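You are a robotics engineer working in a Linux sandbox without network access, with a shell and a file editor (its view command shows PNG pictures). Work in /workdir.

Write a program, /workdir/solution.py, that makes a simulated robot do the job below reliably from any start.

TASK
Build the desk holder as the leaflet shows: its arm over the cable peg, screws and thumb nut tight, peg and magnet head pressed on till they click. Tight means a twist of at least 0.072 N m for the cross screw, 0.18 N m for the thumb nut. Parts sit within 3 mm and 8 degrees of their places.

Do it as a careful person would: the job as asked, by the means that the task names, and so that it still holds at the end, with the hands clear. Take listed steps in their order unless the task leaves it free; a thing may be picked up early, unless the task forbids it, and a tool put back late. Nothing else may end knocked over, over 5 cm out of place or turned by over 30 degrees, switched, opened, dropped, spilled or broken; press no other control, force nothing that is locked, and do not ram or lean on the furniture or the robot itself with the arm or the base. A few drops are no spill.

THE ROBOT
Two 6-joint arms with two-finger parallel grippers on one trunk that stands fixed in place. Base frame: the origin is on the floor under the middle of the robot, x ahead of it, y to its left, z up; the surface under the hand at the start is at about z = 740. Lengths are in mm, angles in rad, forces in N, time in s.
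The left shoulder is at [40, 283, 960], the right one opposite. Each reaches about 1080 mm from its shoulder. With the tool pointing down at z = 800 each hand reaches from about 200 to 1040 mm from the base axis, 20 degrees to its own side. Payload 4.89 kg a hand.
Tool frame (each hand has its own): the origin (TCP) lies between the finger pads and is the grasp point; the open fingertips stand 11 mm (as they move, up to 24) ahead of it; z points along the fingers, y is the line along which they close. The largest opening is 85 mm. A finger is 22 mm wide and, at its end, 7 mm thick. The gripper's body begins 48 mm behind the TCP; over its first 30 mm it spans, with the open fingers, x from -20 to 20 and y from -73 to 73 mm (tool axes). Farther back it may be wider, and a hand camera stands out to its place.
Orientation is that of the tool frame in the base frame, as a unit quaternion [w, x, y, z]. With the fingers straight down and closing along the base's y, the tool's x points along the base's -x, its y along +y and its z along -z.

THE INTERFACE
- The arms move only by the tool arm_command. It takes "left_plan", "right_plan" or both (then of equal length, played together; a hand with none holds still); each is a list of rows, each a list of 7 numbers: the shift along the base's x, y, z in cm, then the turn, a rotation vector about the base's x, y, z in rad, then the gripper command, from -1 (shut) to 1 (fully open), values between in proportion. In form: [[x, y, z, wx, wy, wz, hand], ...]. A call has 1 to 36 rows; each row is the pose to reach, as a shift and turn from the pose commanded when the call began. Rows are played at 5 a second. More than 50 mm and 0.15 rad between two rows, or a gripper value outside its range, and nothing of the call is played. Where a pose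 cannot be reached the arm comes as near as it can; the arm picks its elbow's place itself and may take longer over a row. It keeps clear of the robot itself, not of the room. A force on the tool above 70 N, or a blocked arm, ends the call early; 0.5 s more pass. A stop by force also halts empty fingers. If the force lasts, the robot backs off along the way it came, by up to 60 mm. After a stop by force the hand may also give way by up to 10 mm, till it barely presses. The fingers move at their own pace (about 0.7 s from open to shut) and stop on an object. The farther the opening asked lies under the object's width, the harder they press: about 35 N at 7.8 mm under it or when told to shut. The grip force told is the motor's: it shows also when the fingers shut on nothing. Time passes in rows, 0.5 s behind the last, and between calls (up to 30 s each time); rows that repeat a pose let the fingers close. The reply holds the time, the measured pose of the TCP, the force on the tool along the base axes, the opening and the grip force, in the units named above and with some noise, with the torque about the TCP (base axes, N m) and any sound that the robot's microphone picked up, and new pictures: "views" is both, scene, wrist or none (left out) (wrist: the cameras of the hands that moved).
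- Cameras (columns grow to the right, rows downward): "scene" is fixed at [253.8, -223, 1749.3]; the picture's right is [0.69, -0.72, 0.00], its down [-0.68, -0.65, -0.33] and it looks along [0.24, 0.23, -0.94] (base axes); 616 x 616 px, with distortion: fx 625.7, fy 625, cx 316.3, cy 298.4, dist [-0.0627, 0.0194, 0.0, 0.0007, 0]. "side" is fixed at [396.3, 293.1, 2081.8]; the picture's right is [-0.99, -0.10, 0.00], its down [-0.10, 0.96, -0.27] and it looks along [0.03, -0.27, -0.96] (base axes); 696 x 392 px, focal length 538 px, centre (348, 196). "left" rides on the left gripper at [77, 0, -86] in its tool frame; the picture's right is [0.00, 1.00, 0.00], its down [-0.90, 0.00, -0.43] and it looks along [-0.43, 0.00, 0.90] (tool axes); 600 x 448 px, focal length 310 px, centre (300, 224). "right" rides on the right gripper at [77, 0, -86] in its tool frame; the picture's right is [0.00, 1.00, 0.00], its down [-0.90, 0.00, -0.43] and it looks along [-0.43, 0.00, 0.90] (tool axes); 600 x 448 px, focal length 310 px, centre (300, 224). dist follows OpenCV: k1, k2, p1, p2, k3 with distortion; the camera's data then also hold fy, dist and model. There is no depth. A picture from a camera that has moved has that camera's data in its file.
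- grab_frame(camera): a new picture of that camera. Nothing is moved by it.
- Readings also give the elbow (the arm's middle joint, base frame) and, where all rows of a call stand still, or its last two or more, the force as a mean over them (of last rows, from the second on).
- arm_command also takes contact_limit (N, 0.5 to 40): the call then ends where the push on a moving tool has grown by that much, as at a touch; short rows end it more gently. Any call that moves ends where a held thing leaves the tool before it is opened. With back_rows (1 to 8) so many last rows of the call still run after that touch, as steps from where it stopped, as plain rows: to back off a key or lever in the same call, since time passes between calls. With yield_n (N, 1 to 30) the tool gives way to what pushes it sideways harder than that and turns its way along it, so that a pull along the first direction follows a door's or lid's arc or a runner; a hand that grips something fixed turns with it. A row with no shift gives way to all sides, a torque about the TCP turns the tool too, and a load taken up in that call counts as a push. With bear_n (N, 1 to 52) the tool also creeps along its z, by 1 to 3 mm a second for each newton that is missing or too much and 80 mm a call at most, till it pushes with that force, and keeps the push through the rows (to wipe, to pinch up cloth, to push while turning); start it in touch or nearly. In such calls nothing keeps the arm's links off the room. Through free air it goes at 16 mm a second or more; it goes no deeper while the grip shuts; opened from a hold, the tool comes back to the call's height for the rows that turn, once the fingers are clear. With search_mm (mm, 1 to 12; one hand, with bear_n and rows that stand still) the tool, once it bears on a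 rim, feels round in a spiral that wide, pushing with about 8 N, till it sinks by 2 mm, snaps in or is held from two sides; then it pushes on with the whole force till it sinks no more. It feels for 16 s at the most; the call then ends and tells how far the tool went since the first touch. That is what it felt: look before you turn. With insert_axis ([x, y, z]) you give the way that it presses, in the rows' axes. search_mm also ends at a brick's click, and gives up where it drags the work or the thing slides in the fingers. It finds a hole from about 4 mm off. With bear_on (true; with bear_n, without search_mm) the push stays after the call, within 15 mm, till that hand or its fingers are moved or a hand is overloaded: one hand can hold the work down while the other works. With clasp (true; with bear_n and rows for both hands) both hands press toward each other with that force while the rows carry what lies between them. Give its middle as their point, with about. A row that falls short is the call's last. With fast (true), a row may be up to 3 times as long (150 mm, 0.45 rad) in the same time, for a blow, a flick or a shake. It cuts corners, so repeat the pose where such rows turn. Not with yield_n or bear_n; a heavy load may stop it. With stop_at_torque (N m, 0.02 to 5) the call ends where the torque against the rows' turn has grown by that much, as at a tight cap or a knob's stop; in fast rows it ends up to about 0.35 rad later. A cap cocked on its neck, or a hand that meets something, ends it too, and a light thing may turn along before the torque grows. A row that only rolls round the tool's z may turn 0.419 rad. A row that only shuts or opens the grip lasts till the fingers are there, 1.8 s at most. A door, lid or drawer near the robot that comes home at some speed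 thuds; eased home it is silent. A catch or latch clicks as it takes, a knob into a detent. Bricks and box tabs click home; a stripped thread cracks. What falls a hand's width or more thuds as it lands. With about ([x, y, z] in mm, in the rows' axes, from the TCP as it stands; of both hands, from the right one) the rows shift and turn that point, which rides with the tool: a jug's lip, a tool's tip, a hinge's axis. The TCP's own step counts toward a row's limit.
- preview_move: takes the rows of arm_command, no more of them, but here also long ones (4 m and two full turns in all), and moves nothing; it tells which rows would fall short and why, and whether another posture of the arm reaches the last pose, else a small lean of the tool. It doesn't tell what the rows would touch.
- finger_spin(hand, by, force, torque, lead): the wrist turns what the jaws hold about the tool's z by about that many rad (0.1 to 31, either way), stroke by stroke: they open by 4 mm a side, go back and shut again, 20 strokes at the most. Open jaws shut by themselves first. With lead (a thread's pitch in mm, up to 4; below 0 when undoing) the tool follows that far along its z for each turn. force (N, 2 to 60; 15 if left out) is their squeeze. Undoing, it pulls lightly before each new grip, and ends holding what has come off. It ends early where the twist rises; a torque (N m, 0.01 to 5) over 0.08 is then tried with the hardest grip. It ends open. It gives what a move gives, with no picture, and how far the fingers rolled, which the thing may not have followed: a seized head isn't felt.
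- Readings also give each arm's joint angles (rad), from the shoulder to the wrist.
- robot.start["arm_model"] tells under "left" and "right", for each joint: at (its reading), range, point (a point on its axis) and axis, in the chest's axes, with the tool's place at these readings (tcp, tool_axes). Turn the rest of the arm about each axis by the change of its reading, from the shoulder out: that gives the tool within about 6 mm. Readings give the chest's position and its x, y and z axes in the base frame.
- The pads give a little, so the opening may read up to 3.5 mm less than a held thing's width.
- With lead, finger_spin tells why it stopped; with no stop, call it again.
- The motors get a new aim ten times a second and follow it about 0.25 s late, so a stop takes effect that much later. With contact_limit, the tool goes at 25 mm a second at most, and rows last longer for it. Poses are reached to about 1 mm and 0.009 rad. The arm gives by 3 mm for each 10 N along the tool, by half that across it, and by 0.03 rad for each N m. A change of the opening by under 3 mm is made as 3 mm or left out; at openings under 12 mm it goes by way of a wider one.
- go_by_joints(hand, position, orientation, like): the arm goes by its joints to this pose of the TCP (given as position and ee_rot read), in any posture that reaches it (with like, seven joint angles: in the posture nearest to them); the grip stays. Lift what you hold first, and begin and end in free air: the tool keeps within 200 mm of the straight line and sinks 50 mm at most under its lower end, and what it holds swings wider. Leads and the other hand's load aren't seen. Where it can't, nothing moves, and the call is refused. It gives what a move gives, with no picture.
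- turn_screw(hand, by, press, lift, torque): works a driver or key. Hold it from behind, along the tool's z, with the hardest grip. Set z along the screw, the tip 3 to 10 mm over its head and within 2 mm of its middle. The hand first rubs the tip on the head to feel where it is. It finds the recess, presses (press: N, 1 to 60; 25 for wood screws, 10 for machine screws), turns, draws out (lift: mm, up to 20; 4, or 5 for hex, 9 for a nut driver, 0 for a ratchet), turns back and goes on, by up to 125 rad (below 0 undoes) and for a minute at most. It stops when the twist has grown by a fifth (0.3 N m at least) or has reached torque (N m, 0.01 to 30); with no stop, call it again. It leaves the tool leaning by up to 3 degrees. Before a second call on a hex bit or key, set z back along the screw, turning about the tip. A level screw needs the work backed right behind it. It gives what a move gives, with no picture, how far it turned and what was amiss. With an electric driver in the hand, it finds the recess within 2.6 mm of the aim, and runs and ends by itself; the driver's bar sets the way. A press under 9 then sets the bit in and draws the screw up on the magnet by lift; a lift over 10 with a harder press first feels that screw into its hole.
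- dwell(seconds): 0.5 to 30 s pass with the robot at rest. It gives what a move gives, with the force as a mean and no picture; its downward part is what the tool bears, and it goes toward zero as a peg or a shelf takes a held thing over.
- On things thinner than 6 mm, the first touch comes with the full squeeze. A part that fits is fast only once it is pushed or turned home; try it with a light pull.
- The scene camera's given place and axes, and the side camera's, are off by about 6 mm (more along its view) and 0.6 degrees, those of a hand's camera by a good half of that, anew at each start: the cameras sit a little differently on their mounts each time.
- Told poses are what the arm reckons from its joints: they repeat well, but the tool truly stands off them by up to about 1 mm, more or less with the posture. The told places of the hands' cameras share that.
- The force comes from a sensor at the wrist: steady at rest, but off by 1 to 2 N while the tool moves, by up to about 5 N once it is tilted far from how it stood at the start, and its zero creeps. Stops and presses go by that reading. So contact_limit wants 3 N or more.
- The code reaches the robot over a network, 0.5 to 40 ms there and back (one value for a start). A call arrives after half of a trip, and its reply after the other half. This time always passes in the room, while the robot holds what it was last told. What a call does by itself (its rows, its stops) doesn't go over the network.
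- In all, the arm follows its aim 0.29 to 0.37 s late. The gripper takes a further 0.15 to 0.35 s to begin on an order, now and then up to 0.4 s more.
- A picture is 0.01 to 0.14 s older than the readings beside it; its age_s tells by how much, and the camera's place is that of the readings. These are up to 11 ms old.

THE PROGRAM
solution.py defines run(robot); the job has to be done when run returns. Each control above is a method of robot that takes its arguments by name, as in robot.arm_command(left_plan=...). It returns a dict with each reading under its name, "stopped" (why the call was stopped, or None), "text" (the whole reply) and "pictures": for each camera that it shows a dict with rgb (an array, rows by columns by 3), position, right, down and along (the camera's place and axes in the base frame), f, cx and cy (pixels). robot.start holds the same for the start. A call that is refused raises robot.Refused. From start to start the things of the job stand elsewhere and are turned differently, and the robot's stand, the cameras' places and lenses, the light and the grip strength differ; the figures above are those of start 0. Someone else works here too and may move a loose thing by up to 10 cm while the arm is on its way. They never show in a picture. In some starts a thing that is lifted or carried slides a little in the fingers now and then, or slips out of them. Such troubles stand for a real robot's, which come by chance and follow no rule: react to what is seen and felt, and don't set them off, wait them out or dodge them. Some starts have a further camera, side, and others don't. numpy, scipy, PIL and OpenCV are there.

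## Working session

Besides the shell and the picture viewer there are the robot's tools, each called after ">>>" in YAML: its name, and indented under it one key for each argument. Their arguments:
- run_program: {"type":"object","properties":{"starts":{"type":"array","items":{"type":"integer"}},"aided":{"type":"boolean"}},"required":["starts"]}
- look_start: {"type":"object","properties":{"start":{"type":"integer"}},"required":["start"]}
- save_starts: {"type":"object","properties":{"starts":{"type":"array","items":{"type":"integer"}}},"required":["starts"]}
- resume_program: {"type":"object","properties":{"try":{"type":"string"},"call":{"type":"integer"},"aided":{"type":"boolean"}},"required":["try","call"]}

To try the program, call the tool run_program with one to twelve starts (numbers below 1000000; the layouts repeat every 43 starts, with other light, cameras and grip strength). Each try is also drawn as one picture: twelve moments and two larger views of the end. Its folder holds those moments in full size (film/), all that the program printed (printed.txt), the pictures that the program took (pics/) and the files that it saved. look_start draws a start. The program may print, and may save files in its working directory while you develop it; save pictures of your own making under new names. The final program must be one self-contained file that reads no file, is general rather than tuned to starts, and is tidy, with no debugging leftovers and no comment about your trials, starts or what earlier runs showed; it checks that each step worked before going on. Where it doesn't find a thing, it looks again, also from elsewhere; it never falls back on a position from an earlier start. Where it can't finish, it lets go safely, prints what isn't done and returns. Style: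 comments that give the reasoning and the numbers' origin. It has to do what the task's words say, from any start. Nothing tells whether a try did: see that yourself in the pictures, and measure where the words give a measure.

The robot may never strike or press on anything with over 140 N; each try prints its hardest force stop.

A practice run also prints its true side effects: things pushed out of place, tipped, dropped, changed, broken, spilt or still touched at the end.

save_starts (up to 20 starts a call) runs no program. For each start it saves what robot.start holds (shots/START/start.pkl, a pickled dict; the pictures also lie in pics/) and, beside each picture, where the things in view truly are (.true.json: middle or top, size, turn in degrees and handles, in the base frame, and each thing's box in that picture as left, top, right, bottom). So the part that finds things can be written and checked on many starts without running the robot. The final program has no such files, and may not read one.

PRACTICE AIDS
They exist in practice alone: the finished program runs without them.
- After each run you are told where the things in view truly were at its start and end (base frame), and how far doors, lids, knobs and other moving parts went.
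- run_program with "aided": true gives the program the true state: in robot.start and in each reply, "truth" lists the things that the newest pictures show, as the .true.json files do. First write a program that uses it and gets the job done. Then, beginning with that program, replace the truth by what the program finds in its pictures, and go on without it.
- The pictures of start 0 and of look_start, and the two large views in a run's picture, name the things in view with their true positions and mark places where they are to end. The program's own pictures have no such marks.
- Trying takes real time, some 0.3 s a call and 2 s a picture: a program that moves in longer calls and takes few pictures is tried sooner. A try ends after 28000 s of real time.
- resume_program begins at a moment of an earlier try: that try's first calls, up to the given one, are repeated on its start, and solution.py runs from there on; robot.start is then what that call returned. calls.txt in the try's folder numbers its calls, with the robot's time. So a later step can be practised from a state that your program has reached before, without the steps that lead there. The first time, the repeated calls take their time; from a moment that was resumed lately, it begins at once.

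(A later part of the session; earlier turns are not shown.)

```bash
cd /workdir && cat src/c_vision.py
```

```text
# ---------------------------------------------------------------- pictures

# Typical log(R/G) and log(B/G) of the materials.
HUES = {"mat": (-0.40, -0.04), "table": (-0.20, 0.14), "grey": (-0.05, 0.04), "blue": (-0.31, 0.45),
        "orange": (0.60, -0.22)}


class View:
    """A picture of a hand camera, with the means to compare it with the shapes."""

    def __init__(self, picture, camera, opening):
        self.camera, self.opening = camera, opening
        self.rgb = picture["rgb"].astype(np.float32)
        self.told = shift(picture["position"])
        axes = np.array([picture["right"], picture["down"], picture["along"]]).T
        self.told[:3, :3] = Rotation.from_matrix(axes).as_matrix()
        self.focal = picture["f"]
        self.centre = np.array([picture["cx"], picture["cy"]]) - 0.5    # told from a pixel's corner
        soft = np.log(cv2.GaussianBlur(self.rgb, (0, 0), 1.2) + 4)
        self.light, self.hue = soft[..., 1], soft[..., ::2] - soft[..., 1:2]
        # The root evens out the grain between dark and bright places.
        root = cv2.GaussianBlur(np.sqrt(self.rgb + 8), (0, 0), 0.7)
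        self.slope_x, self.slope_y = (cv2.Scharr(root, -1, a, 1 - a) for a in (1, 0))
        self.grain = max(2.5 * np.median(norm(np.dstack([self.slope_x, self.slope_y]), axis=2)), 3.0)
        self.weight = np.ones_like(self.light)      # how much an edge counts at each pixel
        self._edge_maps, self._colour_maps = None, {}
        self.place()

    def place(self):
        """Works out where the picture was taken, by the camera's present calibration."""
        self.pose = inv(self.camera.pallet) @ self.told @ self.camera.error
        self.eye = self.pose[:3, 3]
        self.tool = inv(self.camera.pallet) @ self.told @ inv(self.camera.told_mount)
        self.hand = [solid.at(self.tool) for solid, _ in gripper(self.opening)[4:]]

    def project(self, points):
        seen = (np.asarray(points, float) - self.eye) @ self.pose[:3, :3]
        return self.centre + self.focal * seen[..., :2] / np.maximum(seen[..., 2:], 1)

    def shows(self, points, solids=(), grow=0.0):
        pixels = self.project(points)
        inside = (pixels > 3).all(1) & (pixels < np.array(self.light.shape[::-1]) - 4).all(1)
        return inside & ~hidden(self.hand, points, self.eye, 0.8) & ~hidden(solids, points, self.eye, grow)

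    @staticmethod
    def sample(image, pixels):
        """The image's values at a two-dimensional array of pixels."""
        return cv2.remap(image, pixels.astype(np.float32), None, cv2.INTER_LINEAR)

    def from_above(self, image, xs, ys, z):
        return self.sample(image, self.project(grid(xs, ys, [z]).reshape(len(xs), len(ys), 3)))

    def colour_map(self, colour):
        """For each pixel the chance that it has this colour.  The mat serves as the grey card."""
        maps = self._colour_maps
        if not maps:
            hue = self.hue - self.camera.cast
            odds = {name: np.exp(-np.minimum(norm(hue - np.float32(typical), axis=2) / 0.03, 60))
                    for name, typical in HUES.items()}
            total = sum(odds.values())
            maps.update({name: value / total for name, value in odds.items()})
            on_mat = maps["mat"] > 0.5
            light = self.light - np.median(self.light[on_mat] if on_mat.any() else self.light)
            maps["light"] = maps["grey"] * np.clip(1 + 3 * light, 0, 1)
            maps["dark"] = np.maximum(maps["grey"] * np.clip(0.7 - 3 * light, 0, 1), np.clip(-3 - 5 * light, 0, 1))
        return maps[colour]

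    def muted(self, solids, marks):
        """A copy in which the edges of known things count half, so that a stray part stands out."""
        known = np.zeros(self.light.shape, np.uint8)
        for samples, busy in [(marks, False)] + [(s.edges(self.eye), s.is_round or s in PRINT) for s in solids]:
            ends = np.int32(np.rint(self.project(samples[:, None, :3] + samples[:, None, 3:] * [[-0.5], [0.5]])))
            cv2.polylines(known, ends, False, 1)
            if busy and len(ends):      # print and the gleam on round things have edges all over
                cv2.fillConvexPoly(known, cv2.convexHull(ends.reshape(-1, 2)), 1)
        muted = copy.copy(self)
        muted.weight = 1 - np.float32(0.5) * cv2.dilate(known, np.ones((5, 5)))
        muted._edge_maps = self.edge_maps * muted.weight
        return muted

    def edge_strength(self, slope_x, slope_y, normal_x, normal_y):
        """Contrast across an edge with this normal, in units of the grain; nothing if it runs another way."""
        across = ((slope_x * normal_x + slope_y * normal_y) ** 2).sum(-1)
        along = ((slope_x * normal_y - slope_y * normal_x) ** 2).sum(-1)
        return np.sqrt(np.maximum(across - 3 * along, 0)) / self.grain

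    @property
    def edge_maps(self):
        """For each of eight directions, how near each pixel is to an edge of that direction (0 to 1)."""
        if self._edge_maps is None:
            maps = []
            for angle in np.arange(8) * np.pi / 8:
                x, y = float(np.cos(angle)), float(np.sin(angle))
                strength = self.edge_strength(self.slope_x, self.slope_y, x, y)
                beside = [np.roll(strength, (round(side * y), round(side * x)), (0, 1)) for side in (-1, 1)]
                ridge = ((strength >= np.maximum(*beside)) * saturate(strength)).astype(np.float32)
                maps.append(np.max([ridge, 0.8 * cv2.dilate(ridge, np.ones((3, 3))),
                                    0.4 * cv2.dilate(ridge, np.ones((5, 5)))], axis=0))
            self._edge_maps = np.array(maps)
        return self._edge_maps

    def outline(self, shape, pose, solids=()):
        """The shape's visible edge samples: points, pixels, normals and lengths in the picture."""
        points, pieces = shape.edges(pose, self.eye)
        shown = self.shows(points, solids, -0.5)
        points, pieces = points[shown], pieces[shown]
        pixels = self.project(points)
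        runs = self.project(points + pieces / 2) - self.project(points - pieces / 2)
        return points, pixels, unit(runs)[:, ::-1] * (1, -1), norm(runs, axis=1)

    def nearest_edges(self, pixels, normals, reach):
        """For each sample the offset, along its normal, of the best edge within reach, and its quality."""
        offsets = np.arange(-np.ceil(reach) - 1, np.ceil(reach) + 1.1, 0.5)
        spots = pixels[:, None] + offsets[:, None] * normals[:, None]
        strength = self.edge_strength(self.sample(self.slope_x, spots), self.sample(self.slope_y, spots),
                                      normals[:, None, :1], normals[:, None, 1:])
        before, here, after = strength[:, :-4], strength[:, 2:-2], strength[:, 4:]
        is_peak = (here >= strength[:, 1:-3]) & (here >= strength[:, 3:-1])
        quality = is_peak * saturate(here) * self.sample(self.weight, spots[:, 2:-2])
        best = np.arange(len(pixels)), (quality * here ** 0.25 * np.exp(-(offsets[2:-2] / reach) ** 2)).argmax(1)
        fine = 0.5 * (after - before)[best] / np.maximum((2 * here - before - after)[best], 1e-6)
        return offsets[2:-2][best[1]] + np.clip(fine, -0.5, 0.5), quality[best]


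def saturate(strength):
    return strength ** 2 / (1 + strength ** 2)


class Camera:
    """A hand camera's calibration: its error on the mount, and the pallet's pose as this arm reckons it.

    The told place is off by several mm, far more than the parts' play.  The labels on the mat, seen with the
    hand turned different ways, tell that error from the pallet's pose.
    """

    def __init__(self):
        self.pallet = self.first_guess = shift(0, 0, 740 - TABLE_Z)
        self.error = self.told_mount = np.eye(4)
        self.cast = np.zeros(2, np.float32)
        self.unknowns = np.zeros(12)
        self.mounts, self.casts, self.sightings = [], [], []

    def take(self, picture, tool_in_base, opening):
        view = View(picture, self, opening)
        self.mounts.append(inv(tool_in_base) @ view.told)
        self.told_mount = np.mean(self.mounts, axis=0)
        view.place()
        return view

    def find_pallet(self, view):
        """Matches the green of the mat, with its holes, in a view from high up.  Tells whether it is there."""
        xs, ys = (view.eye[k] + np.arange(-700, 700, 2.5) for k in (0, 1))
        green = -view.hue.sum(2)
        seen = view.shows(grid(xs, ys, [0]), view.hand, 3).reshape(len(xs), len(ys))
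        plan = view.from_above(green, xs, ys, 0)
        plan = (np.clip((plan - np.percentile(plan[seen], (30, 93)).mean()) * 8, -1, 1) * seen).astype(np.float32)
        span = np.arange(-400, 401, 2.5)
        points = grid(span, span, [0])
        off_mat = distances([PALLET], points)
        pattern = np.select([distances(PRINT, points) <= 0, distances(NEST, points) <= 0, off_mat <= 0,
                             off_mat < 30], [-6, -2, 1, -1])
        pattern = pattern.reshape(len(span), -1).astype(np.float32)
        matches = []
        for yaw in range(-30, 31):
            spin = cv2.getRotationMatrix2D((len(span) // 2, len(span) // 2), yaw, 1)
            match = cv2.matchTemplate(plan, cv2.warpAffine(pattern, spin, pattern.shape), cv2.TM_CCORR)
            _, value, _, (column, row) = cv2.minMaxLoc(match)
            matches.append((value / np.abs(pattern).sum(), xs[row] + 400, ys[column] + 400, yaw))
        value, x, y, yaw = max(matches)
        if value > 0.35:
            self.pallet = self.first_guess = self.pallet @ shift(x, y, 0) @ turn(Z, yaw)
        return value > 0.35

    def learn(self, view):
        """Adds the labels in this view to the calibration; returns their number."""
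        view.place()
        found = [(label, point) for label in LABELS if (point := self.find_label(view, label)) is not None]
        for label, point in found:
            ray = apply(inv(view.pose), point)
            self.sightings.append((inv(view.told), (label[0], label[1], LABEL_Z, 1), ray[:2] / ray[2]))
        spots = grid(range(-140, 141, 20), range(-290, 291, 20), [0])
        spots = spots[view.shows(spots, FIXTURES + PRINT, 4)]
        if len(spots) > 100:
            self.casts.append(np.median(view.sample(view.hue, view.project(spots)[None])[0], axis=0) - HUES["mat"])
            self.cast = np.median(self.casts, axis=0).astype(np.float32)
        if found:
            self.adjust(view.focal)
        view.place()
        return len(found)

    @staticmethod
    def find_label(view, label):
        """Where the label's middle seems to lie on the mat, or None if it isn't seen whole."""
        x, y, width = label
        if not view.shows(grid((x - 9, x + 9), (y - width / 2 - 3, y + width / 2 + 3), [0])).all():
            return None
        step = 0.25
        xs, ys = x + np.arange(-28, 28, step), y + np.arange(-width / 2 - 23, width / 2 + 23, step)
        red = view.from_above(view.rgb[..., 0], xs, ys, LABEL_Z)
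        mat, paper = np.percentile(red, (45, 98.7))
        mask = cv2.morphologyEx(np.uint8(red > (mat + paper) / 2), cv2.MORPH_CLOSE, np.ones((11, 11)))
        for contour in cv2.findContours(mask, cv2.RETR_EXTERNAL, cv2.CHAIN_APPROX_NONE)[0]:
            hull = np.float32(cv2.convexHull(contour) * step)
            short, long = sorted(cv2.minAreaRect(hull)[1])
            area, sum_x, sum_y = map(cv2.moments(hull).get, ("m00", "m01", "m10"))
            blur = short - LABEL_HEIGHT     # blur makes a label longer by as much as it makes it wider
            if -1.5 < blur < 3 and abs(long - blur - width) < 1 + 0.02 * width and area > 0.9 * short * long:
                middle = np.array([xs[0] + sum_x / area, ys[0] + sum_y / area, LABEL_Z])
                if norm(middle[:2] - (x, y)) < 20:      # farther out it may be a larger thing, cut off
                    return middle
        return None

    def adjust(self, focal):
        to_camera, points, rays = (np.array(column) for column in zip(*self.sightings))
        # What is known beforehand: the mount to some mm, the bench's height to a mm, and that it is level.
        spread = np.array([4, 4, 8, 0.007, 0.007, 0.007, 20, 20, 1, 0.002, 0.002, 0.05])

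        def misfit(unknowns):
            in_base = points @ (self.first_guess @ screw_motion(unknowns[6:])).T
            seen = np.einsum("nij,nj->ni", to_camera, in_base) @ inv(screw_motion(unknowns[:6])).T
            pixels = focal * (seen[:, :2] / seen[:, 2:3] - rays).ravel() / 0.25
            return np.r_[pixels / (1 + (pixels / 2) ** 2) ** 0.25, unknowns / spread]

        self.unknowns = least_squares(misfit, self.unknowns, x_scale=spread).x
        self.error = screw_motion(self.unknowns[:6])
        self.pallet = self.first_guess @ screw_motion(self.unknowns[6:])


# ---------------------------------------------------------------- finding things in pictures

@dataclass
class Fit:
    pose: np.ndarray
    share: float        # of the visible outline that lies on edges in the pictures
    merit: float        # for comparing fits in the same pictures
    length: float       # of the visible outline, in pixels

    def rank(self):
        return self.merit


FREE = (10, 10, 10, 0.3, 0.3, 0.3)


def fit(shape, guess, views, solids=(), spread=FREE, reach=4.0, frame=None):
    """Moves the shape from the guess till its outline lies on the edges in the views; the solids may hide it.

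    spread says how far the guess may be off along and about the axes of the frame (the pallet's axes at the
    shape's middle if left out), reach how far in pixels.
    """
    middle = apply(guess, shape.middle)
    frame = shift(middle) if frame is None else frame
    near = [solid for solid in solids
            if any(solid.entry(view.eye, middle[None], norm(shape.size) / 2)[0] < 1 for view in views)]
    basis = np.kron(np.eye(2), frame[:3, :3]) * spread
    change = np.zeros(6)
    for width in np.r_[np.geomspace(reach, 1.5, 6), 1.5, 1.5]:
        motion = basis @ change
        pose = turned_about(frame[:3, 3], motion) @ guess
        normal_matrix, pull = np.eye(6), -change
        matched = total = 0.0
        for view in views:
            points, pixels, normals, lengths = view.outline(shape, pose, near)
            if not len(points):
                continue
            blur = max(1, shape.slop * view.focal / norm(middle - view.eye))
            offsets, quality = view.nearest_edges(pixels, normals, width * blur)
            slopes = np.stack([((view.project(points + 0.1 * axis) - pixels) * normals).sum(1) / 0.1
                               for axis in np.eye(3)], 1)
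            jacobian = np.c_[slopes, np.cross(points - frame[:3, 3] - motion[:3], slopes)] @ basis
            weights = quality * np.minimum(lengths, 6) / (blur ** 2 + (2.5 * offsets / width) ** 2) / 3
            normal_matrix = normal_matrix + jacobian.T @ (jacobian * weights[:, None])
            pull = pull + jacobian.T @ (weights * offsets)
            matched += (lengths * quality * np.exp(-(offsets / blur / 1.2) ** 2)).sum()
            total += lengths.sum()
        change = change + np.linalg.solve(normal_matrix, pull)
    # A quarter of any outline meets some edge by chance.
    return Fit(pose, matched / (total + 10), matched - 0.25 * total, total)


def ground_height(solids, points):
    """The height of whatever a part could lie on at these places."""
    above = np.c_[points[:, :2], np.full(len(points), 30.0)]
    fall = np.min([solid.entry(above, above - 50 * Z) for solid in solids], axis=0)
    return np.maximum(30 - 50 * np.maximum(fall, 0), TABLE_Z)


def likely_spots(shape, views, things, count=5):
    """The likeliest places for a part: patches of its colour that the known things don't account for.

    On the nest, which is grey like most of the parts, edges count instead; the views are to be muted.
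    """
    step = 3
    xs, ys = np.arange(-200, 330, step), np.arange(-390, 480, step)
    points = grid(xs, ys, [0])
    ground = ground_height(FLOORS + NEST, points)
    points[:, 2] = ground + (4 if shape.colour == "light" else 10)
    is_grey = shape.colour in ("light", "dark")
    votes, seen = np.zeros(len(points)), np.zeros(len(points))
    for view in views:
        shown, beyond = view.shows(points), view.eye + (points - view.eye) * 1.2
        shown[shown] = ~hidden(things + RESTS + (PRINT + RIM) * is_grey, beyond[shown], view.eye, 1.5)
        colour, edges = (view.sample(image, view.project(points).reshape(len(xs), -1, 2)).ravel()
                         for image in (view.colour_map(shape.colour), view.edge_maps.max(0) ** 4))
        votes += shown * np.where(hidden(NEST * is_grey, beyond, view.eye, 1.5), edges, colour)
        seen += shown
    plan = (votes / (seen + 0.5)).reshape(len(xs), -1)
    plan[:, ys < -335] *= 0.35      # the grey floor shows through the bench's clear edge strip
    # Streaks longer than the part are edges of the bench, the pallet or the leaflet.
    half, wide = int(shape.size.max() + 10) // step, cv2.dilate(plan, np.ones((3, 3)))
    for end in circle(half, 0)[:, :2]:
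        streak = cv2.polylines(np.zeros((2 * half + 1,) * 2, np.uint8), np.int32([[half - end, half + end]] + np.array(0.5)), False, 1)
        plan = np.where(cv2.morphologyEx(wide, cv2.MORPH_OPEN, streak) > 0.6 * plan, 0, plan)
    blur = max(np.median(shape.size) / 2.5, 3) / step
    plan = cv2.GaussianBlur(plan, (0, 0), blur) - 0.8 * cv2.GaussianBlur(plan, (0, 0), 3 * blur)
    spots = []
    while len(spots) < count and plan.max() > 0.01:
        spots.append(points[plan.argmax()])
        plan[(norm(points - spots[-1], axis=1) < np.median(shape.size) / 2 + 12).reshape(plan.shape)] = 0
    return spots


def search(shape, spot, views, solids):
    """Tries all the ways the part can lie about this spot; returns the most promising poses."""
    radius = norm(shape.size) / 2
    span = np.linspace(-24, 24, 21) if radius > 41 else np.linspace(-12, 12, 15)
    around = spot + grid(np.linspace(-radius, radius, 9), np.linspace(-radius, radius, 9), [0])
    heights = ground_height(solids, around)
    offsets = grid(span, span, [z for z in (TABLE_Z, 0, 8, 14, 20) if (np.abs(heights - z) < 2.5).any()] or [0])
    guesses = []
    for count, rest in [(6 if shape is SCREW else 2, rest) for rest in shape.rests] + [(2, lean) for lean in shape.leans]:
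        period = shape.symmetry if abs(rest[2, 2]) > 0.999 else 360
        tried = []
        for yaw in np.arange(0, max(period, 1), 400 / radius if radius > 41 else 20):
            pose = turn(Z, yaw) @ rest
            pose = shift(*(spot - apply(pose, shape.showy))[:2], -apply(pose, shape.skin)[:, 2].min()) @ pose
            merits = sum(template_merits(view, shape, pose, offsets) for view in views)
            tried.append((merits.max(), shift(offsets[merits.argmax()]) @ pose))
        guesses += sorted(tried, key=lambda guess: -guess[0])[:count]
    return [pose for _, pose in sorted(guesses, key=lambda guess: -guess[0])[:14]]


def best_fit(shape, guesses, views, solids):
    """The best of these guesses that has the part's colour and neither floats nor sinks into anything."""
    fits = [fit(shape, guess, views, solids) for guess in guesses]
    fits += [settled(shape, pose, views, solids) for pose in guesses + [max(fits, key=Fit.rank).pose]]
    for found in sorted(filter(None, fits), key=Fit.rank, reverse=True):
        gap = distances(solids, apply(found.pose, shape.skin)).min()
        apart = distances(solids, apply(found.pose, [shape.middle]))[0] > 0
        if abs(gap) < 3 and apart and colour_share(shape, found.pose, views) > 0.15:
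            return found
    return None


def settled(shape, pose, views, solids):
    """The fit of the part lying on its support in the rest that is near this pose; None if there is no such rest."""
    ups = [pose[:3, :3] @ (rest @ spin)[2, :3] for rest in shape.rests for spin in shape.spins]
    up, middle = max(ups, key=lambda up: up[2]), apply(pose, shape.middle)
    if degrees_between(up, Z) > 14:
        return None
    pose = raised(shift(middle) @ swing(up, Z) @ shift(-middle) @ pose, 1.5)
    skin = apply(pose, shape.skin)
    feet = skin[skin[:, 2] < skin[:, 2].min() + 0.3]
    found = fit(shape, raised(pose, -distances(solids, feet).min()), views, solids, (3, 3, 0, 0, 0, 0.2))
    # With less freedom it meets fewer edges by chance, and it is the likelier pose.
    return replace(found, merit=found.merit + 0.15 * found.share * found.length)


def fit_about(shape, spot, views, solids, guesses=()):
    """The best fit of a part that lies about this spot in any way, or None."""
    found = best_fit(shape, [*guesses, *search(shape, spot, views[:3], solids)], views, solids)
    steps = np.diag([1 + norm(shape.size) / 40] * 3 + [0.05 + 4 / norm(shape.size)] * 3)
    for _ in range(2):
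        if found and 0.22 < found.share < 0.6:      # the outline may have caught on the wrong edges
            middle = apply(found.pose, shape.middle)
            found = best_fit(shape, [turned_about(middle, step) @ found.pose for step in (0 * steps[0], *steps, *-steps)],
                             views, solids)
    return found


def template_merits(view, shape, pose, offsets):
    """How well the shape's outline meets the view's edges, for each of these shifts of the pose."""
    _, pixels, normals, lengths = view.outline(shape, pose)
    middle = apply(pose, shape.middle)
    moved = pixels[:, None] + (view.project(middle + offsets) - view.project(middle))
    maps = view.edge_maps
    columns, rows = (np.clip(np.rint(moved[..., k]).astype(int), 0, maps.shape[2 - k] - 1) for k in (0, 1))
    directions = np.rint(np.arctan2(normals[:, 1], normals[:, 0]) * 8 / np.pi).astype(int) % 8
    return lengths @ (maps[directions[:, None], rows, columns] - 0.3)


def colour_share(shape, pose, views):
    points = apply(pose, shape.middle + 0.8 * (shape.skin - shape.middle))
    return np.mean([view.sample(view.colour_map(shape.colour), view.project(points)[None]).mean() for view in views])


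def bare_mouth(pose, views):
    """The share that shows of a tube's mouth which a screw with this pose would hide.  The two look alike."""
    return max((fit(MOUTH, shift(mouth), views, (), (0.2, 0.2, 0, 0, 0, 0)).share
                for mouth in TUBES if norm(apply(pose, SCREW.middle) - mouth) < 9), default=0)


def find_tip(view, tip):
    """How far along the tool's x the driver's tip truly is from this point, or None if it doesn't show.

    The shaft mirrors what lies behind it, only darker, so the tip is where a dark stripe ends.
    """
    step, run = 0.25, 16
    offsets = np.arange(-14, 14, step)
    points = tip + grid(offsets, (-6.5, -5.5, -0.7, 0, 0.7, 5.5, 6.5), [0]) @ view.tool[:3, :3].T
    light = np.log(view.sample(view.rgb, view.project(points).reshape(len(offsets), -1, 2)).mean(2) + 4)
    beside = np.minimum(light[:, :2].mean(1), light[:, 5:].mean(1))
    stripe = 1 - np.exp(light[:, 2:5].mean(1) - beside)
    fall = np.correlate(stripe, np.r_[np.ones(run), -np.ones(run)] / run)
    return offsets[fall.argmax() + run] if fall.max() > 0.1 else None


def find_leaflet(views):
    """The leaflet as a solid, from its lower edge: the first wide white band behind the pallet.  Or None."""
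    xs, ys = np.arange(120, 340, 2.0), np.arange(-330, 365, 4.0)
    points = grid(xs, ys, [TABLE_Z])
    seen = np.array([view.shows(points).reshape(len(xs), -1) for view in views])
    light = np.array([view.from_above(view.colour_map("light"), xs, ys, TABLE_Z) for view in views])
    white = (light * seen).sum(0) / (seen.sum(0) + 0.1)
    white = cv2.morphologyEx(white, cv2.MORPH_OPEN, np.ones((4, 1)))
    rise = np.clip((white[3:] - white[:-3]) * seen.any(0)[:-3], 0, 1)
    best = (0,)
    for yaw, x in itertools.product(np.arange(-25, 25, 0.5), range(166, 300, 2)):
        rows = np.rint((x - np.tan(np.radians(yaw)) * ys - xs[0] - 3) / 2).astype(int)
        edge = rise[np.clip(rows, 0, len(rise) - 1), np.arange(len(ys))]
        cover = np.convolve(edge, np.ones(105) / 105, "same")       # 105 steps are its width
        y = ys[cover > cover.max() - 0.02].mean()
        best = max(best, (cover.max(), x - np.tan(np.radians(yaw)) * y, y, yaw))
    return LEAFLET.at(shift(best[1], best[2], TABLE_Z) @ turn(Z, best[3])) if best[0] > 0.3 else None
```

```bash
cd /workdir && cat src/d_hand.py
```

```text
# ---------------------------------------------------------------- one arm

DOWN = turn(Y, 180)     # the tool pointing down, its camera toward the robot
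WIDE = 85.0
LEANS = sorted({side * lean for side in (-1, 1) for lean in (0, 6, 12, 18, 25, *range(35, 160, 10))})


def attitude(tool):
    """Splits the tool's orientation into a spin about the vertical and a lean (a rotation vector)."""
    lean = swing(-Z, tool[:3, 2])
    rest = lean.T @ tool @ DOWN
    return np.r_[rotation_vector(lean)[:2], np.arctan2(rest[1, 0], rest[0, 0])]


def from_attitude(position, lean_and_spin):
    return screw_motion(np.r_[position, lean_and_spin[:2], 0]) @ turn(Z, np.degrees(lean_and_spin[2])) @ DOWN


@dataclass
class Posture:
    """How the arm stands for a pose of the tool."""
    spin: float         # the tool's turn about the vertical, counted the way the last joint gets there
    strain: float       # 0 when at ease, inf when out of reach
    links: np.ndarray   # points along wrist and forearm


class Hand:
    """Moves one arm and reads its sensors."""

    def __init__(self, robot, name):
        self.robot, self.name = robot, name
        self.shoulder = np.add(robot.start["arm_model"][name]["point"][0], robot.start["chest position"])
        self.side = np.sign(self.shoulder[1])
        self.camera = Camera()
        self.read(robot.start)
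        self.aim = self.reached     # the pose last commanded, in the base frame; rows count from it
        self.jaw = min(self.opening, WIDE)

    def read(self, reply):
        self.reply = reply
        self.reached = shift(reply[self.name + "_position"])
        self.reached[:3, :3] = Rotation.from_quat(np.roll(reply[self.name + "_ee_rot"], -1)).as_matrix()
        self.force = np.array(reply.get(self.name + "_mean force", reply[self.name + "_ft_force"]))
        self.torque = np.array(reply[self.name + "_torque"])
        self.opening = min(reply[self.name + "_gripper_width"], WIDE)

    @property
    def tool(self):
        return inv(self.camera.pallet) @ self.reached

    @property
    def parking(self):
        """Out to its own side, over the boxes and under the shelf."""
        return inv(self.camera.pallet) @ shift(450, 640 * self.side, 1120) @ DOWN

    def posture(self, tool):
        """Solves the arm (elbow up); the link lengths are those of arm_model."""
        shoulder = apply(inv(self.camera.pallet), self.shoulder)
        wrist = apply(tool, (0, 0, -242))
        x, y, _ = wrist - shoulder
        heading = np.arctan2(y, x) + self.side * np.arcsin(min(134 / np.hypot(x, y), 1))
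        across = np.array([-np.sin(heading), np.cos(heading), 0])
        inward = unit(np.cross(across, tool[:3, 2]))
        roll = np.arctan2(inward @ tool[:3, 1], inward @ tool[:3, 0])
        knuckle = wrist + 100 * inward
        forearm = knuckle + 127 * self.side * across
        span, along = norm(forearm - shoulder), unit(forearm - shoulder)
        ahead = (span ** 2 + 425 ** 2 - 392 ** 2) / (2 * span)
        elbow = shoulder + ahead * along + np.sqrt(max(425 ** 2 - ahead ** 2, 0)) * np.cross(along, across)
        links = np.vstack([np.linspace(wrist, knuckle, 4), np.linspace(knuckle, forearm, 4),
                           np.linspace(forearm, elbow, 10)])
        gap = self.gap_to_robot(links, apply(tool, [(0, 0, -160), (0, 0, -80), (50, 0, -100)]))
        strain = max(abs(roll) - 1.2, 0) * 2 + max(380 - np.hypot(x, y), 330 - span, span - 720, 120 - 2 * gap, 0) / 5
        if abs(roll) > 2.9 or not 160 < span < 795 or abs(across @ tool[:3, 2]) > 0.9 or gap < 0:
            strain = np.inf
        return Posture(heading + roll, strain, links)

    def gap_to_robot(self, links, body):
        """How far these points in the arm's links and the gripper's body keep from where preview_move begins to
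        refuse them: near the other arm's shoulder, the arm's own one, and the plate that carries both."""
        x, y, z = apply(self.camera.pallet, np.vstack([links, body])).T
        other = norm([x - 150 + 0.2 * np.maximum(z - 960, 0), y + 333 * self.side, np.minimum(z - 960, 0)], axis=0) - 145
        own = norm(apply(self.camera.pallet, body[0]) - self.shoulder) - 230
        plate = np.hypot(np.maximum(x - 141, 0), np.maximum(z - 786, 0)) - 97
        return min(other.min(), own, plate.min())

    def way(self, start, end, step=45.0, angle=0.11):
        """Poses along the straight line to the end, turning the way round that the last joint can follow."""
        first, change = attitude(start), attitude(end) - attitude(start)
        by_joints = self.posture(end).spin - self.posture(start).spin
        change[2] = by_joints + wrap(change[2] - by_joints)
        run = end[:3, 3] - start[:3, 3]
        count = int(max(norm(run) / step, (norm(change[:2]) + abs(change[2])) / angle)) + 1
        return [from_attitude(start[:3, 3] + share * run, first + share * change)
                for share in np.arange(1, count + 1) / count]

    def rows(self, poses):
        rows, last = [], np.zeros(3)
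        for pose in poses:
            pose = self.camera.pallet @ pose
            short = rotation_vector(pose @ inv(self.aim))
            last = min((short, short - 2 * np.pi * unit(short)), key=lambda vector: norm(vector - last))
            rows.append([*(pose[:3, 3] - self.aim[:3, 3]) / 10, *last, 2 * self.jaw / WIDE - 1])
        return np.array(rows).tolist()

    def reaches(self, stops):
        """Whether the arm gets to each of these poses in turn without meeting the robot or a joint's end."""
        poses = [pose for a, b in zip([self.tool] + stops, stops) for pose in self.way(a, b, 1000, 1.5)]
        try:
            return "fall short" not in self.robot.preview_move(**{self.name + "_plan": self.rows(poses)})["text"]
        except self.robot.Refused:
            return False

    def play(self, poses, **options):
        """Plays the poses as rows; returns why that was stopped, or None."""
        while poses:
            # A call ends before it has turned half way round, where rotation vectors become ambiguous.
            turns = [norm(row[3:6]) for row in self.rows(poses[:36])]
            count = next((k for k, angle in enumerate(turns) if angle > 2.5), len(turns))
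            self.read(self.robot.arm_command(**{self.name + "_plan": self.rows(poses[:count])}, **options))
            self.aim, poses = self.camera.pallet @ poses[count - 1], poses[count:]
            # After a stop, a press or a row out of reach, the robot counts on from where the tool is.
            short = "out of reach" in self.reply["text"] or norm((self.aim - self.reached)[:3, 3]) > 12
            if self.reply["stopped"] or "bear_n" in options or short:
                self.aim = self.reached
            if self.reply["stopped"]:
                return self.reply["stopped"]
            if poses and short:
                return "out of reach"
        return None

    def move(self, *stops, step=45.0, **options):
        """Goes in straight lines through these poses, with a short halt at each."""
        angle = 0.25 if options.get("fast") else 0.11
        starts = [inv(self.camera.pallet) @ self.aim, *stops]
        return self.play([pose for a, b in zip(starts, stops) for pose in self.way(a, b, step, angle) + [b]], **options)

    def trim(self, turning):
        """Takes some of the servos' steady error out of the next move.

        They make no turn under 0.009 rad, so the orientation is only trimmed for a move that turns anyway.
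        """
        error = np.r_[(self.reached - self.aim)[:3, 3], turning * rotation_vector(self.reached @ inv(self.aim))]
        self.aim = turned_about(self.aim[:3, 3], 0.4 * error) @ self.aim

    def home_in(self, target, height, point, **options):
        """Comes down to the target from this height, so that this point of the tool frame arrives exactly."""
        self.trim(turning=False)
        if stop := self.move(raised(target, height / 2), step=5, **options):
            return stop
        self.trim(turning=False)
        return self.move(shift((target - self.tool)[:3, :3] @ point) @ target, step=5, **options)

    def stay(self, rows, **options):
        return self.play([inv(self.camera.pallet) @ self.aim] * rows, **options)

    def press(self, force, rows=6, **options):
        """Bears straight down with this force, however the tool leans."""
        if degrees_between(self.tool[:3, 2], -Z) > 3:
            options["insert_axis"] = [0, 0, -1]
        return self.stay(rows, bear_n=force, **options)

    def set_jaw(self, opening):
        self.jaw = opening
        self.stay(3)

    def skill(self, name, **arguments):
        """Runs one of the robot's own routines; returns why it stopped, or None."""
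        self.read(getattr(self.robot, name)(hand=self.name, **arguments))
        self.aim = self.reached
        return self.reply["stopped"]

    def feel(self):
        """The upward force on the resting tool and the torque about the vertical, as means."""
        readings = []
        for _ in range(3):
            self.read(self.robot.dwell(seconds=0.5))
            readings.append((self.force[2], self.torque[2]))
        return np.mean(readings, axis=0)

    def look(self):
        picture = self.robot.grab_frame(camera=self.name)["pictures"][self.name]
        return self.camera.take(picture, self.reached, self.opening)
```

```bash
cd /workdir && cat src/e_bench.py
```

```text
# ---------------------------------------------------------------- what is where, and how to get at it

@dataclass(eq=False)
class Part:
    name: str
    shape: Shape
    host: "Part"                # the part that it goes in or on
    seat: np.ndarray            # its pose there, in the host's frame
    entry: float                # how far above the seat it first meets the host
    lean: float                 # the most that the tool may lean while putting it there, in degrees
    loose: float = 0.0          # how far above the seat it stays till it is pressed or screwed down
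    drop: float = 0.0           # how far above the seat it is let go, as the fingers have no more room
    home: np.ndarray = None     # its rest on the pallet, for the parts that have one
    socket: float = 0.0         # how deep it stands in that rest, for the parts that can't stand by themselves
    pose: np.ndarray = None     # where it was last seen or left; None if that isn't known
    leads: list = field(default_factory=list)   # poses worth a look when it is missing
    misses: list = field(default_factory=list)  # poses at which it could not be gripped
    fitted: bool = False
    tight: bool = False

    @property
    def place(self):
        return self.host.pose @ self.seat

    @property
    def is_home(self):
        return self.is_over(self.home) and norm((self.pose - self.home)[:3, 3]) < 5

    def misses_at(self, pose):
        return sum(norm(apply(pose - missed, self.shape.middle)) < 10 for missed in self.misses)

    def is_over(self, place):
        """Whether it is thought to be at this place or straight above it."""
        return place is not None and self.pose is not None and norm((self.pose - place)[:2, 3]) < 10


@dataclass
class Plan:
    hand: Hand
    pose: np.ndarray        # of the part, spun about its own axis if it is round
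    hold: np.ndarray        # the tool in the part's frame
    grip: Grip
    opening: float
    goal: np.ndarray = None     # where the part goes
    final: bool = False         # to its seat, not just to a place where it can be gripped better
    failures: int = 0           # since the part was gripped


def lean_cost(degrees):
    return degrees / 3 + (degrees / 15) ** 2


class Bench:
    """Keeps track of the things, looks for them, and moves the hands among them."""

    def __init__(self, robot, base, parts):
        self.hands = [Hand(robot, name) for name in ("right", "left")]
        self.hand = self.hands[0]       # the one at work; the other one is parked
        self.base, self.parts = base, parts
        self.leaflet = box((175, 400), (-330, 370), (TABLE_Z, 260))     # anywhere in there, till it is seen
        self.load = self.held = None    # the part in the hand, and its pose in the tool frame

    def things(self, without=None):
        """All that stands on the bench.  A missing part might be in its rest after all."""
        poses = {part: part.home if part.pose is None else part.pose for part in self.parts
                 if part not in (without, self.load)}
        return ROOM + [self.leaflet] + [solid for part, pose in poses.items() if pose is not None
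                                        for solid in part.shape.at(pose)]

    def solids(self, without=None):
        return FLOORS + FIXTURES + self.things(without)

    def muted(self, views, part):
        """The views with the edges muted of all that is known apart from this part."""
        marks = [moved_samples(other.pose, other.shape.marks) for other in [self.base] + self.parts
                 if other is not part and other.pose is not None]
        solids = self.solids(part) + BASE.at(self.base.pose) + PRINT + RIM
        return [view.muted(solids, np.vstack(marks)) for view in views]

    # ------------------------------------------------------------ moving

    @staticmethod
    def room(hand, tool, opening, solids):
        """How much more than their due gap the fingertips, and the rest of hand and wrist, keep from the solids."""
        points, gaps = gripper_skin(round(opening))
        spare = np.concatenate([distances(solids, piece, 24) for piece in np.array_split(apply(tool, points), 3)]) - gaps
        wrist = distances(solids, hand.posture(tool).links, 100).min() - 68
        return spare[gaps < 1].min(), min(spare[gaps > 1].min(), wrist)

    def open_above(self, hand, tool, opening, solids):
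        """Whether the hand can come straight down to this pose."""
        return all(min(self.room(hand, raised(tool, height), opening, solids)) > 0
                   for height in (6, 14, 25, 40, 60, 85, 115, 150, 190))

    def travel(self, target):
        """Goes up, across and down, no higher than needed, so that a part that slips doesn't fall far."""
        hand, solids = self.hand, self.solids()
        if self.gap(target, solids) < -1:
            raise NoWay("there is no room for the hand")
        for stops in self.routes(hand.tool, target):
            across = stops[:1] + [pose for a, b in zip(stops, stops[1:]) for pose in hand.way(a, b, 15, 0.2)]
            gaps = np.array([self.gap(tool, solids) for tool in across])
            # Near its ends the way may be as narrow as the ends themselves are.
            due = 2 * np.arange(len(gaps)) - 2
            roomy = (gaps >= np.clip(np.minimum(gaps[0] + due, gaps[-1] + due[::-1]), -1, 12)).all()
            stops = [stop for stop in stops if min(norm(stop - end) for end in (hand.tool, target)) > 1] + [target]
            if roomy and hand.reaches(stops):
                break
        else:
            raise NoWay("there is no way for the hand")
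        hand.trim(turning=True)
        stop = hand.move(*stops, **(dict(step=25, contact_limit=9) if self.load else dict(step=55, fast=True)))
        if stop or norm((hand.tool - target)[:3, 3]) > 6:
            raise Retry(stop or "the hand fell short of its aim")

    def arrive(self, target, opening):
        """Takes the empty hand to the target and to this opening.  On the way the jaws have the narrower one."""
        if opening < self.hand.jaw:
            self.hand.set_jaw(opening)
        self.travel(target)
        if abs(self.hand.opening - opening) > 2:
            self.hand.set_jaw(opening)

    def routes(self, start, target):
        """Ways from over the start to over the target, the lowest first."""
        lowest = min(start[2, 3], target[2, 3]) + min(norm((target - start)[:2, 3]), 25)
        # Till the column is fitted it may have been moved, so the empty hand stays over its height.
        if not self.load and any(part.shape is COLUMN and not part.fitted for part in self.parts):
            lowest = max(lowest, 170)
        for by_middle, step in ((False, 15), (True, 60)):
            for height in np.arange(lowest, max(lowest, 435) + 1, step):
                first, last = (raised(pose, max(height - pose[2, 3], 0)) for pose in (start, target))
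                yield [first, *self.detour(first, last), last] if by_middle else [first, last]

    @staticmethod
    def detour(start, target):
        """Where the robot's own body bars the straight way, the hand goes by the pallet's middle and turns there."""
        return [from_attitude((60, 0, max(pose[2, 3], 300)), attitude(pose)) for pose in (start, target)]

    def gap(self, tool, solids):
        gap = min(self.room(self.hand, tool, self.hand.opening, solids))
        if self.load:
            gap = min(gap, distances(solids, apply(tool @ self.held, self.load.shape.skin)).min() - 2)
        return gap

    def park(self):
        if norm((self.hand.tool - self.hand.parking)[:3, 3]) > 10:
            self.travel(self.hand.parking)

    def try_hand(self, hand, tool, rise=0):
        """Puts this hand to work if it can come down to this pose from so far above."""
        if hand is not self.hand:
            self.park()
        stops = [raised(tool, rise), tool]
        if not (hand.reaches(stops) or hand.reaches(self.detour(hand.tool, stops[0]) + stops)):
            return False
        self.hand = hand
        if not hand.camera.sightings:
            self.calibrate()
        return True

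    def effort(self, hand, tool):
        """The cost of choosing this hand and pose: strain, a change of hands, a long turn."""
        posture = hand.posture(tool)
        return posture.strain + (abs(posture.spin - hand.posture(hand.tool).spin) if hand is self.hand else 8)

    # ------------------------------------------------------------ looking

    def get_ready(self):
        """Finds the pallet from high up, then all that lies on it."""
        first, second = self.hands
        for hand in (second, first):
            # 400 is over all that stands on the bench and keeps the wrist under the shelf.
            hand.move(raised(hand.tool, 400 - hand.tool[2, 3]), *([hand.parking] if hand is second else []))
        for x, y in ((480, 0), (400, 100), (400, -150), (560, 100), (560, -150)):
            first.move(shift(x, y, 400) @ turn(Y, 10) @ DOWN)
            view = first.look()
            if first.camera.find_pallet(view):
                break
        else:
            raise GiveUp("the pallet was not found")
        first.camera.learn(view)
        for part in self.parts:
            part.pose = part.home
        self.calibrate()
        second.camera.pallet = second.camera.first_guess = first.camera.first_guess
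        self.survey()

    def look(self):
        view = self.hand.look()
        self.hand.camera.learn(view)
        return view

    @staticmethod
    def viewpoint(point, distance, slant, bearing):
        """The tool's pose for a picture of the point, which then shows 10 degrees above its middle.

        The camera looks along the bearing, slanting by so many degrees from the vertical.
        """
        camera = shift(point) @ turn(Z, bearing) @ turn(Y, -slant) @ shift(0, 0, distance)
        return camera @ turn(Y, 25.5 - 10) @ DOWN @ shift(-CAMERA)

    def calibrate(self):
        """Shows the labels to the hand's camera from the front and from both sides."""
        side = self.hand.side
        for point, slant, bearing in (((-30, 60 * side, 0), 22, 80 * side), ((-40, 0, 0), -5, 0),
                                      ((0, 0, 0), 28, 0), ((-30, -60 * side, 0), 22, -80 * side)):
            tool = self.viewpoint(point, 380, slant, bearing)
            if self.hand.reaches([tool]):
                self.travel(tool)
                self.look()
        if len(self.hand.camera.sightings) < 8:
            raise GiveUp("the labels on the pallet were not found")

    def go_to_one_of(self, choices, opening, spare):
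        """Takes a hand to the cheapest of these (cost, pose) that it has reach and this much spare room for."""
        solids = self.solids()
        ranked = [(cost + self.effort(hand, tool), hand, tool) for hand in self.hands for cost, tool in choices]
        for cost, hand, tool in sorted(ranked, key=lambda choice: choice[0]):
            jaws = {opening, min(opening, hand.jaw)}
            if (cost < np.inf and all(min(self.room(hand, tool, jaw, solids)) > spare for jaw in jaws)
                    and self.open_above(hand, tool, opening, solids) and self.try_hand(hand, tool)):
                with suppress(NoWay):
                    self.arrive(tool, opening)
                    return tool
        raise Retry("there is no room for the hand")

    def view_of(self, point, distance, slant, bearings=None):
        """Takes a picture of the point, as nearly as room and reach allow from there and from one of the bearings."""
        screens = [solid for solid in RESTS + self.things() if distances([solid], np.array([point]))[0] > 3]
        choices = []
        for bearing, farther, steeper in itertools.product(range(-180, 180, 30), (0, 50, 110, 200), (0, 18)):
            tool = self.viewpoint(point, distance + farther, slant - steeper, bearing)
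            aside = min(abs(wrap(np.radians(bearing - wanted))) for wanted in bearings) if bearings else 0
            screened = hidden(screens, np.array([point]), apply(tool, CAMERA), 2.5)[0]
            choices.append((12 * aside + farther / 8 + steeper / 3 + 12 * screened * (distance < 300), tool))
        self.go_to_one_of(choices, WIDE, 15)
        return self.look()

    def views_of(self, point, distances_=(190, 170)):
        """Close pictures of the point from different sides."""
        views, bearings = [], None
        for distance in distances_:
            views.append(self.view_of(point, distance, 36, bearings))
            used = [np.arctan2(*(point - view.eye)[1::-1]) for view in views]
            bearings = [b for b in range(-180, 180, 30) if np.abs(wrap(np.radians(b) - used)).min() > 1.5]
        return views

    def survey(self, bearing=0):
        """Looks over the whole bench for the leaflet and the parts that are missing."""
        side = self.hand.side
        views = [self.view_of((x, y * side, 0), 430, slant, [bearing])
                 for x, y, slant in ((-90, 190, -5), (120, 170, 18), (120, -170, 18), (-90, -190, -5))]
        for view in views:
            view.place()
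        self.leaflet = find_leaflet(views) or self.leaflet
        for part in sorted(self.parts, key=lambda part: -norm(part.shape.size)):
            if part.pose is None:
                fits = self.candidates(part, views)
                part.leads = [found.pose for found in fits]
                if fits and fits[0].share > 0.35:
                    part.pose = part.leads.pop(0)

    def candidates(self, part, views):
        """Up to three fits at the likeliest places in these views, best first.  A clear find ends the search."""
        views, solids, fits = self.muted(views, part), self.solids(part), []
        for spot in likely_spots(part.shape, views, self.things(part)):
            seeing = sorted((view for view in views if view.shows(spot[None])[0]), key=lambda v: norm(v.eye - spot))
            if seeing and (found := fit_about(part.shape, spot, seeing, solids)):
                fits.append(found)
                if found.share > 0.55 and found.merit > 60:
                    break
        fits.sort(key=lambda found: -found.merit / np.sqrt(found.length + 30))
        middles = [apply(found.pose, part.shape.middle) for found in fits]
        return [found for k, found in enumerate(fits)
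                if found.share > 0.27 and all(norm(middles[k] - other) > 8 for other in middles[:k])][:3]

    def leads(self, part):
        """The poses at which the part may be, the likeliest first.  As they run out, it looks for more."""
        yield part.pose
        yield from part.leads
        yield part.home
        for bearing in (0, 60, -60):
            part.pose = None
            self.survey(bearing)
            yield from [part.pose] + part.leads + [part.place]
            for point in grid([40 - 2 * bearing], (0, 200, -200), [0]):
                yield from (found.pose for found in self.candidates(part, self.views_of(point, (250, 250))))

    def locate(self, part):
        """Finds the part's pose from close by.  Returns the share of its outline that shows, or 0 if in doubt."""
        for count, part.pose in enumerate(pose for pose in self.leads(part) if pose is not None):
            views = self.views_of(apply(part.pose, part.shape.middle), np.add((240, 160), part.shape.size[2] / 2))
            self.check_others(part, views)
            if found := self.inspect(part, views):
                part.pose, part.leads = found.pose, []
                if part.shape is SCREW and not part.is_home:    # too small and shiny to be measured from there
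                    if not (found := self.inspect(part, self.views_of(apply(part.pose, SCREW.middle), [115] * 3))):
                        return 0
                    part.pose = found.pose
                return found.share
            if count == 0:      # it has most likely rolled or been put somewhere near
                part.leads[:0] = [found.pose for found in self.candidates(part, views)]
        part.pose = None
        raise GiveUp(f"the {part.name} was not found")

    def inspect(self, part, views):
        """The part's fit at about the place where it is thought to be, or None if it isn't there."""
        shape, solids = part.shape, self.solids(part)
        if part.is_over(part.home):
            rock = 0.03 if shape is DRIVER else 0       # the driver leans in its bore, on its tip
            play = 0.2 if shape in (DRIVER, SCREW) else 3
            found = fit(shape, part.home, views, solids, (play, play, 0, rock, rock, 0.05), frame=part.home)
            if found.share > max(0.4, bare_mouth(found.pose, views) - 0.12):
                return found
        muted = self.muted(views, part)
        fits = [fit_about(shape, apply(part.pose, shape.showy), muted, solids, [part.pose])]
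        if part.is_over(part.place):
            # It may have come to rest anywhere on the way down to its seat.
            fits += [fit(shape, raised(part.place, up) @ turn(Z, spin), muted, solids, (2, 2, 3, 0.1, 0.1, 0.2))
                     for up in np.arange(0, part.entry + 3, 5) for spin in range(0, shape.symmetry or 1, 12)]
        if not (found := max(filter(None, fits), key=Fit.rank, default=None)):
            return None
        # A screw mirrors its surroundings and shows less of its outline.  Many vain tries at a place add doubt.
        doubt = 0.05 * max(part.misses_at(found.pose) - 2, 0)
        least = max(0.33, bare_mouth(found.pose, views) - 0.32) if shape is SCREW else 0.38
        return found if found.share > least + doubt else None

    def check_others(self, part, views):
        """Makes sure that the loose parts about this one are still where they were."""
        for other in self.parts:
            if other is not part and other.home is None and other.pose is not None and not other.fitted:
                found = fit(other.shape, other.pose, views, self.solids(other), (2, 2, 2, 0.1, 0.1, 0.1))
                if found.length > 150 and found.share < 0.25 and norm((other.pose - part.pose)[:2, 3]) < 220:
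                    other.pose = None
                    self.survey()

    # ------------------------------------------------------------ planning a grip

    @staticmethod
    def holds(part):
        """The proper ways to hold the part, with the tool pointing more or less down: (cost, pose, hold, grip)."""
        shape = part.shape
        for grip in shape.grips:
            for spin, lean in itertools.product(range(0, 360, 180 if grip.flat else 15), LEANS):
                # The pads reach less far past the grip point when the tool leans, as their corners dip.
                past = grip.past if abs(lean) < 20 else min(grip.past, 6)
                hold = shift(grip.point) @ turn(Y, lean) @ DOWN @ shift(0, 0, past - finger_reach(grip.width))
                pose = part.pose
                if shape.symmetry:
                    hold = shift(grip.point) @ turn(Z, spin) @ shift(np.negative(grip.point)) @ hold
                else:
                    pose = pose @ turn(Z, spin)
                tool = pose @ hold
                slant = degrees_between(tool[:3, 2], -Z)
                if slant < 68 and abs(tool[2, 1]) < 0.55:
                    # A weight beside the line between the pads makes the part swivel in them.
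                    lever = abs(np.cross(apply(pose, shape.balance) - apply(pose, grip.point), Z) @ tool[:3, 1])
                    cost = grip.cost + lean_cost(slant) + 30 * abs(tool[2, 1]) + lever * (not grip.flat)
                    yield cost, pose, hold, grip

    @staticmethod
    def pinches(part):
        """Makeshift holds from above, across the part's middle as it lies.  It may turn in them."""
        middle, found = apply(part.pose, part.shape.middle), []
        for spin in range(0, 360, 15):
            frame = inv(part.pose) @ shift(middle) @ turn(Z, spin) @ DOWN
            skin = apply(inv(frame), part.shape.skin)
            low, high = np.percentile(skin[np.abs(skin[:, 0]) < 11], (0, 100), axis=0)
            frame, width = frame @ shift(0, (low[1] + high[1]) / 2, 0), high[1] - low[1]
            found.append((frame, Grip(tuple(frame[:3, 3]), width, min(high[2] - 0.9, 5), give=min(width - 3, 12))))
        narrowest = min(grip.width for _, grip in found)
        for (frame, grip), lean in itertools.product(found, (0, -20, 20, -35, 35)):
            if grip.width < narrowest + 8:
                # A leaning tool stays higher, as its corners dip.
                hold = frame @ turn(Y, lean) @ shift(0, 0, grip.past - abs(lean) / 25 - finger_reach(grip.width))
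                yield 10 + 3 * (grip.width - narrowest) + lean_cost(abs(lean)), part.pose, hold, grip

    def picks(self, holds):
        """Each of these holds for each hand that reaches it, as (cost, plan)."""
        for (cost, pose, hold, grip), hand in itertools.product(holds, self.hands):
            if (effort := self.effort(hand, pose @ hold)) < np.inf:
                # Where room is short, the fingers open less, or take the part nearer to one of their sides.
                for slack, aside in itertools.product((14, 7), (0, -5, 5, -8.5, 8.5)):
                    yield (cost + effort + 5 * (slack < 14) + aside ** 2 / 5,
                           Plan(hand, pose, hold @ shift(aside, 0, 0), grip, grip.width + slack))

    def free_places(self, part, count=3):
        """Places on the mat with room for the part and the hand, those near the part first."""
        places = grid(range(-120, 121, 20), range(-270, 271, 20), [5])
        free = distances(FIXTURES + self.things(part), places, 200) - min(norm(part.shape.size[:2]) / 2, 35)
        tall = distances(self.things(part), places + 110 * Z, 130)
        near = apply(self.hand.tool @ self.held if self.load else part.pose, part.shape.middle)
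        merit = 4 * np.minimum(free, 30) + tall - norm(places - near, axis=1) / 6 - np.abs(places[:, 0]) / 8
        chosen = []
        while len(chosen) < count:
            chosen.append(places[merit.argmax()] * (1, 1, 0))
            merit[norm(places - chosen[-1], axis=1) < 90] = -np.inf
        return chosen

    def stopovers(self, part, rests):
        """Goals (cost, pose, final) at free places on the mat, in each of these (cost, rest)."""
        rests = [(cost, part.shape.grounded(rest)) for cost, rest in rests]
        return [(cost + 4 * rank, shift(place) @ turn(Z, spin) @ rest, False)
                for rank, place in enumerate(self.free_places(part))
                for cost, rest in rests for spin in range(0, 360, 30)]

    def plan_fitting(self, part):
        """Plans to take the part to its seat; else to stand it upright, or to turn it half of the way there."""
        goals = [(0, raised(part.place, part.drop) @ spin, True) for spin in part.shape.spins]
        goals += [(30, part.home @ spin, False) for spin in part.shape.spins if part.socket]
        rests = [(60, np.eye(4))] * (not part.socket)
        rests += [(200, rest) for rest in tilts(90, -90) if degrees_between(part.pose[:3, 2], Z) > 110]
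        return self.plan(part, self.holds(part), goals + self.stopovers(part, rests))

    def plan_clearing(self, part):
        """Plans to move the part, as it lies, to where there is more room."""
        return self.plan(part, [*self.holds(part), *self.pinches(part)], self.stopovers(part, [(0, part.pose)]))

    def plan(self, part, holds, goals):
        """The best pair of a hold and a goal that a hand can carry out, or None."""
        others = self.solids(part)
        barred = []     # hands, each with a pose that it can't get to; poses much like it aren't tried again
        for plan in self.ranked_plans(part, list(self.picks(holds)), goals, others):
            ends = [(pose @ plan.hold, pose) for pose in (plan.pose, plan.goal)]
            if any(hand is plan.hand and norm((tool - other) * (1, 1, 1, 0.01)) < 0.1
                   for tool, _ in ends for hand, other in barred):
                continue
            for tool, pose in ends:
                if not (self.open_above(plan.hand, tool, plan.opening, others + part.shape.at(pose))
                        and self.try_hand(plan.hand, tool, rise=130)):
                    barred.append((plan.hand, tool))
                    break
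            else:
                return plan
            if len(barred) > 60:
                break
        return None

    def ranked_plans(self, part, picks, goals, others):
        """The pairs of a grip and a goal that have room at both ends, the cheapest first.

        The check for room is slow, so a pair is only checked once the rest of its cost has its turn.
        """
        if not picks:
            return
        pick_costs, holds, poses = map(np.array, zip(*((cost, plan.hold, plan.pose) for cost, plan in picks)))
        goal_costs, places, finals = map(np.array, zip(*goals))
        slants = degrees_between(holds[:, :3, 2], -places[:, 2, :3].T)
        turns = degrees_between(poses[:, :3, 1], places[:, :3, 1].T)
        costs = pick_costs[:, None] + goal_costs + lean_cost(slants) + turns / 100
        pairs = np.argwhere(slants < np.where(finals, part.lean + 1, 68))
        pairs = pairs[costs[tuple(pairs.T)].argsort()].tolist()
        at_pick, at_goal, ready = {}, {}, []
        for pair in pairs + [None]:
            while ready and (pair is None or ready[0][0] <= costs[pair[0], pair[1]]):
                _, pick, goal = heapq.heappop(ready)
                yield replace(picks[pick][1], goal=places[goal], final=finals[goal])
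            if pair is None:
                return
            pick, goal = pair
            plan = picks[pick][1]
            key = plan.hand, plan.opening, plan.hold.tobytes(), goal
            if pick not in at_pick and at_goal.get(key) != np.inf:
                at_pick[pick] = self.tightness(plan, plan.pose, others)
                if at_pick[pick] < np.inf and min(self.room(plan.hand, plan.pose @ plan.hold, plan.opening,
                                                            part.shape.at(plan.pose))) < 0:
                    at_pick[pick] = np.inf
            if key not in at_goal and at_pick[pick] < np.inf:
                strain = plan.hand.posture(places[goal] @ plan.hold).strain
                at_goal[key] = strain + (strain < np.inf and self.tightness(plan, places[goal], others))
            if (cost := costs[pick, goal] + at_pick.get(pick, 0) + at_goal.get(key, 0)) < np.inf:
                heapq.heappush(ready, (cost, pick, goal))

    def tightness(self, plan, pose, others):
        """The cost of little room around the grip on a part with this pose; inf where there is none."""
        tool = pose @ plan.hold
        tips, rest = self.room(plan.hand, tool, plan.opening, others)
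        shut = plan.grip.width + (2 if pose[2, 2] > 0.99 else -plan.grip.give)      # a tube is as wide as its screw
        if min(tips, rest) < 0 or min(self.room(plan.hand, tool, shut, others)) < 0:
            return np.inf
        return 3 * max(1 - tips, 0) + 2 * max(6 - rest, 0)
```

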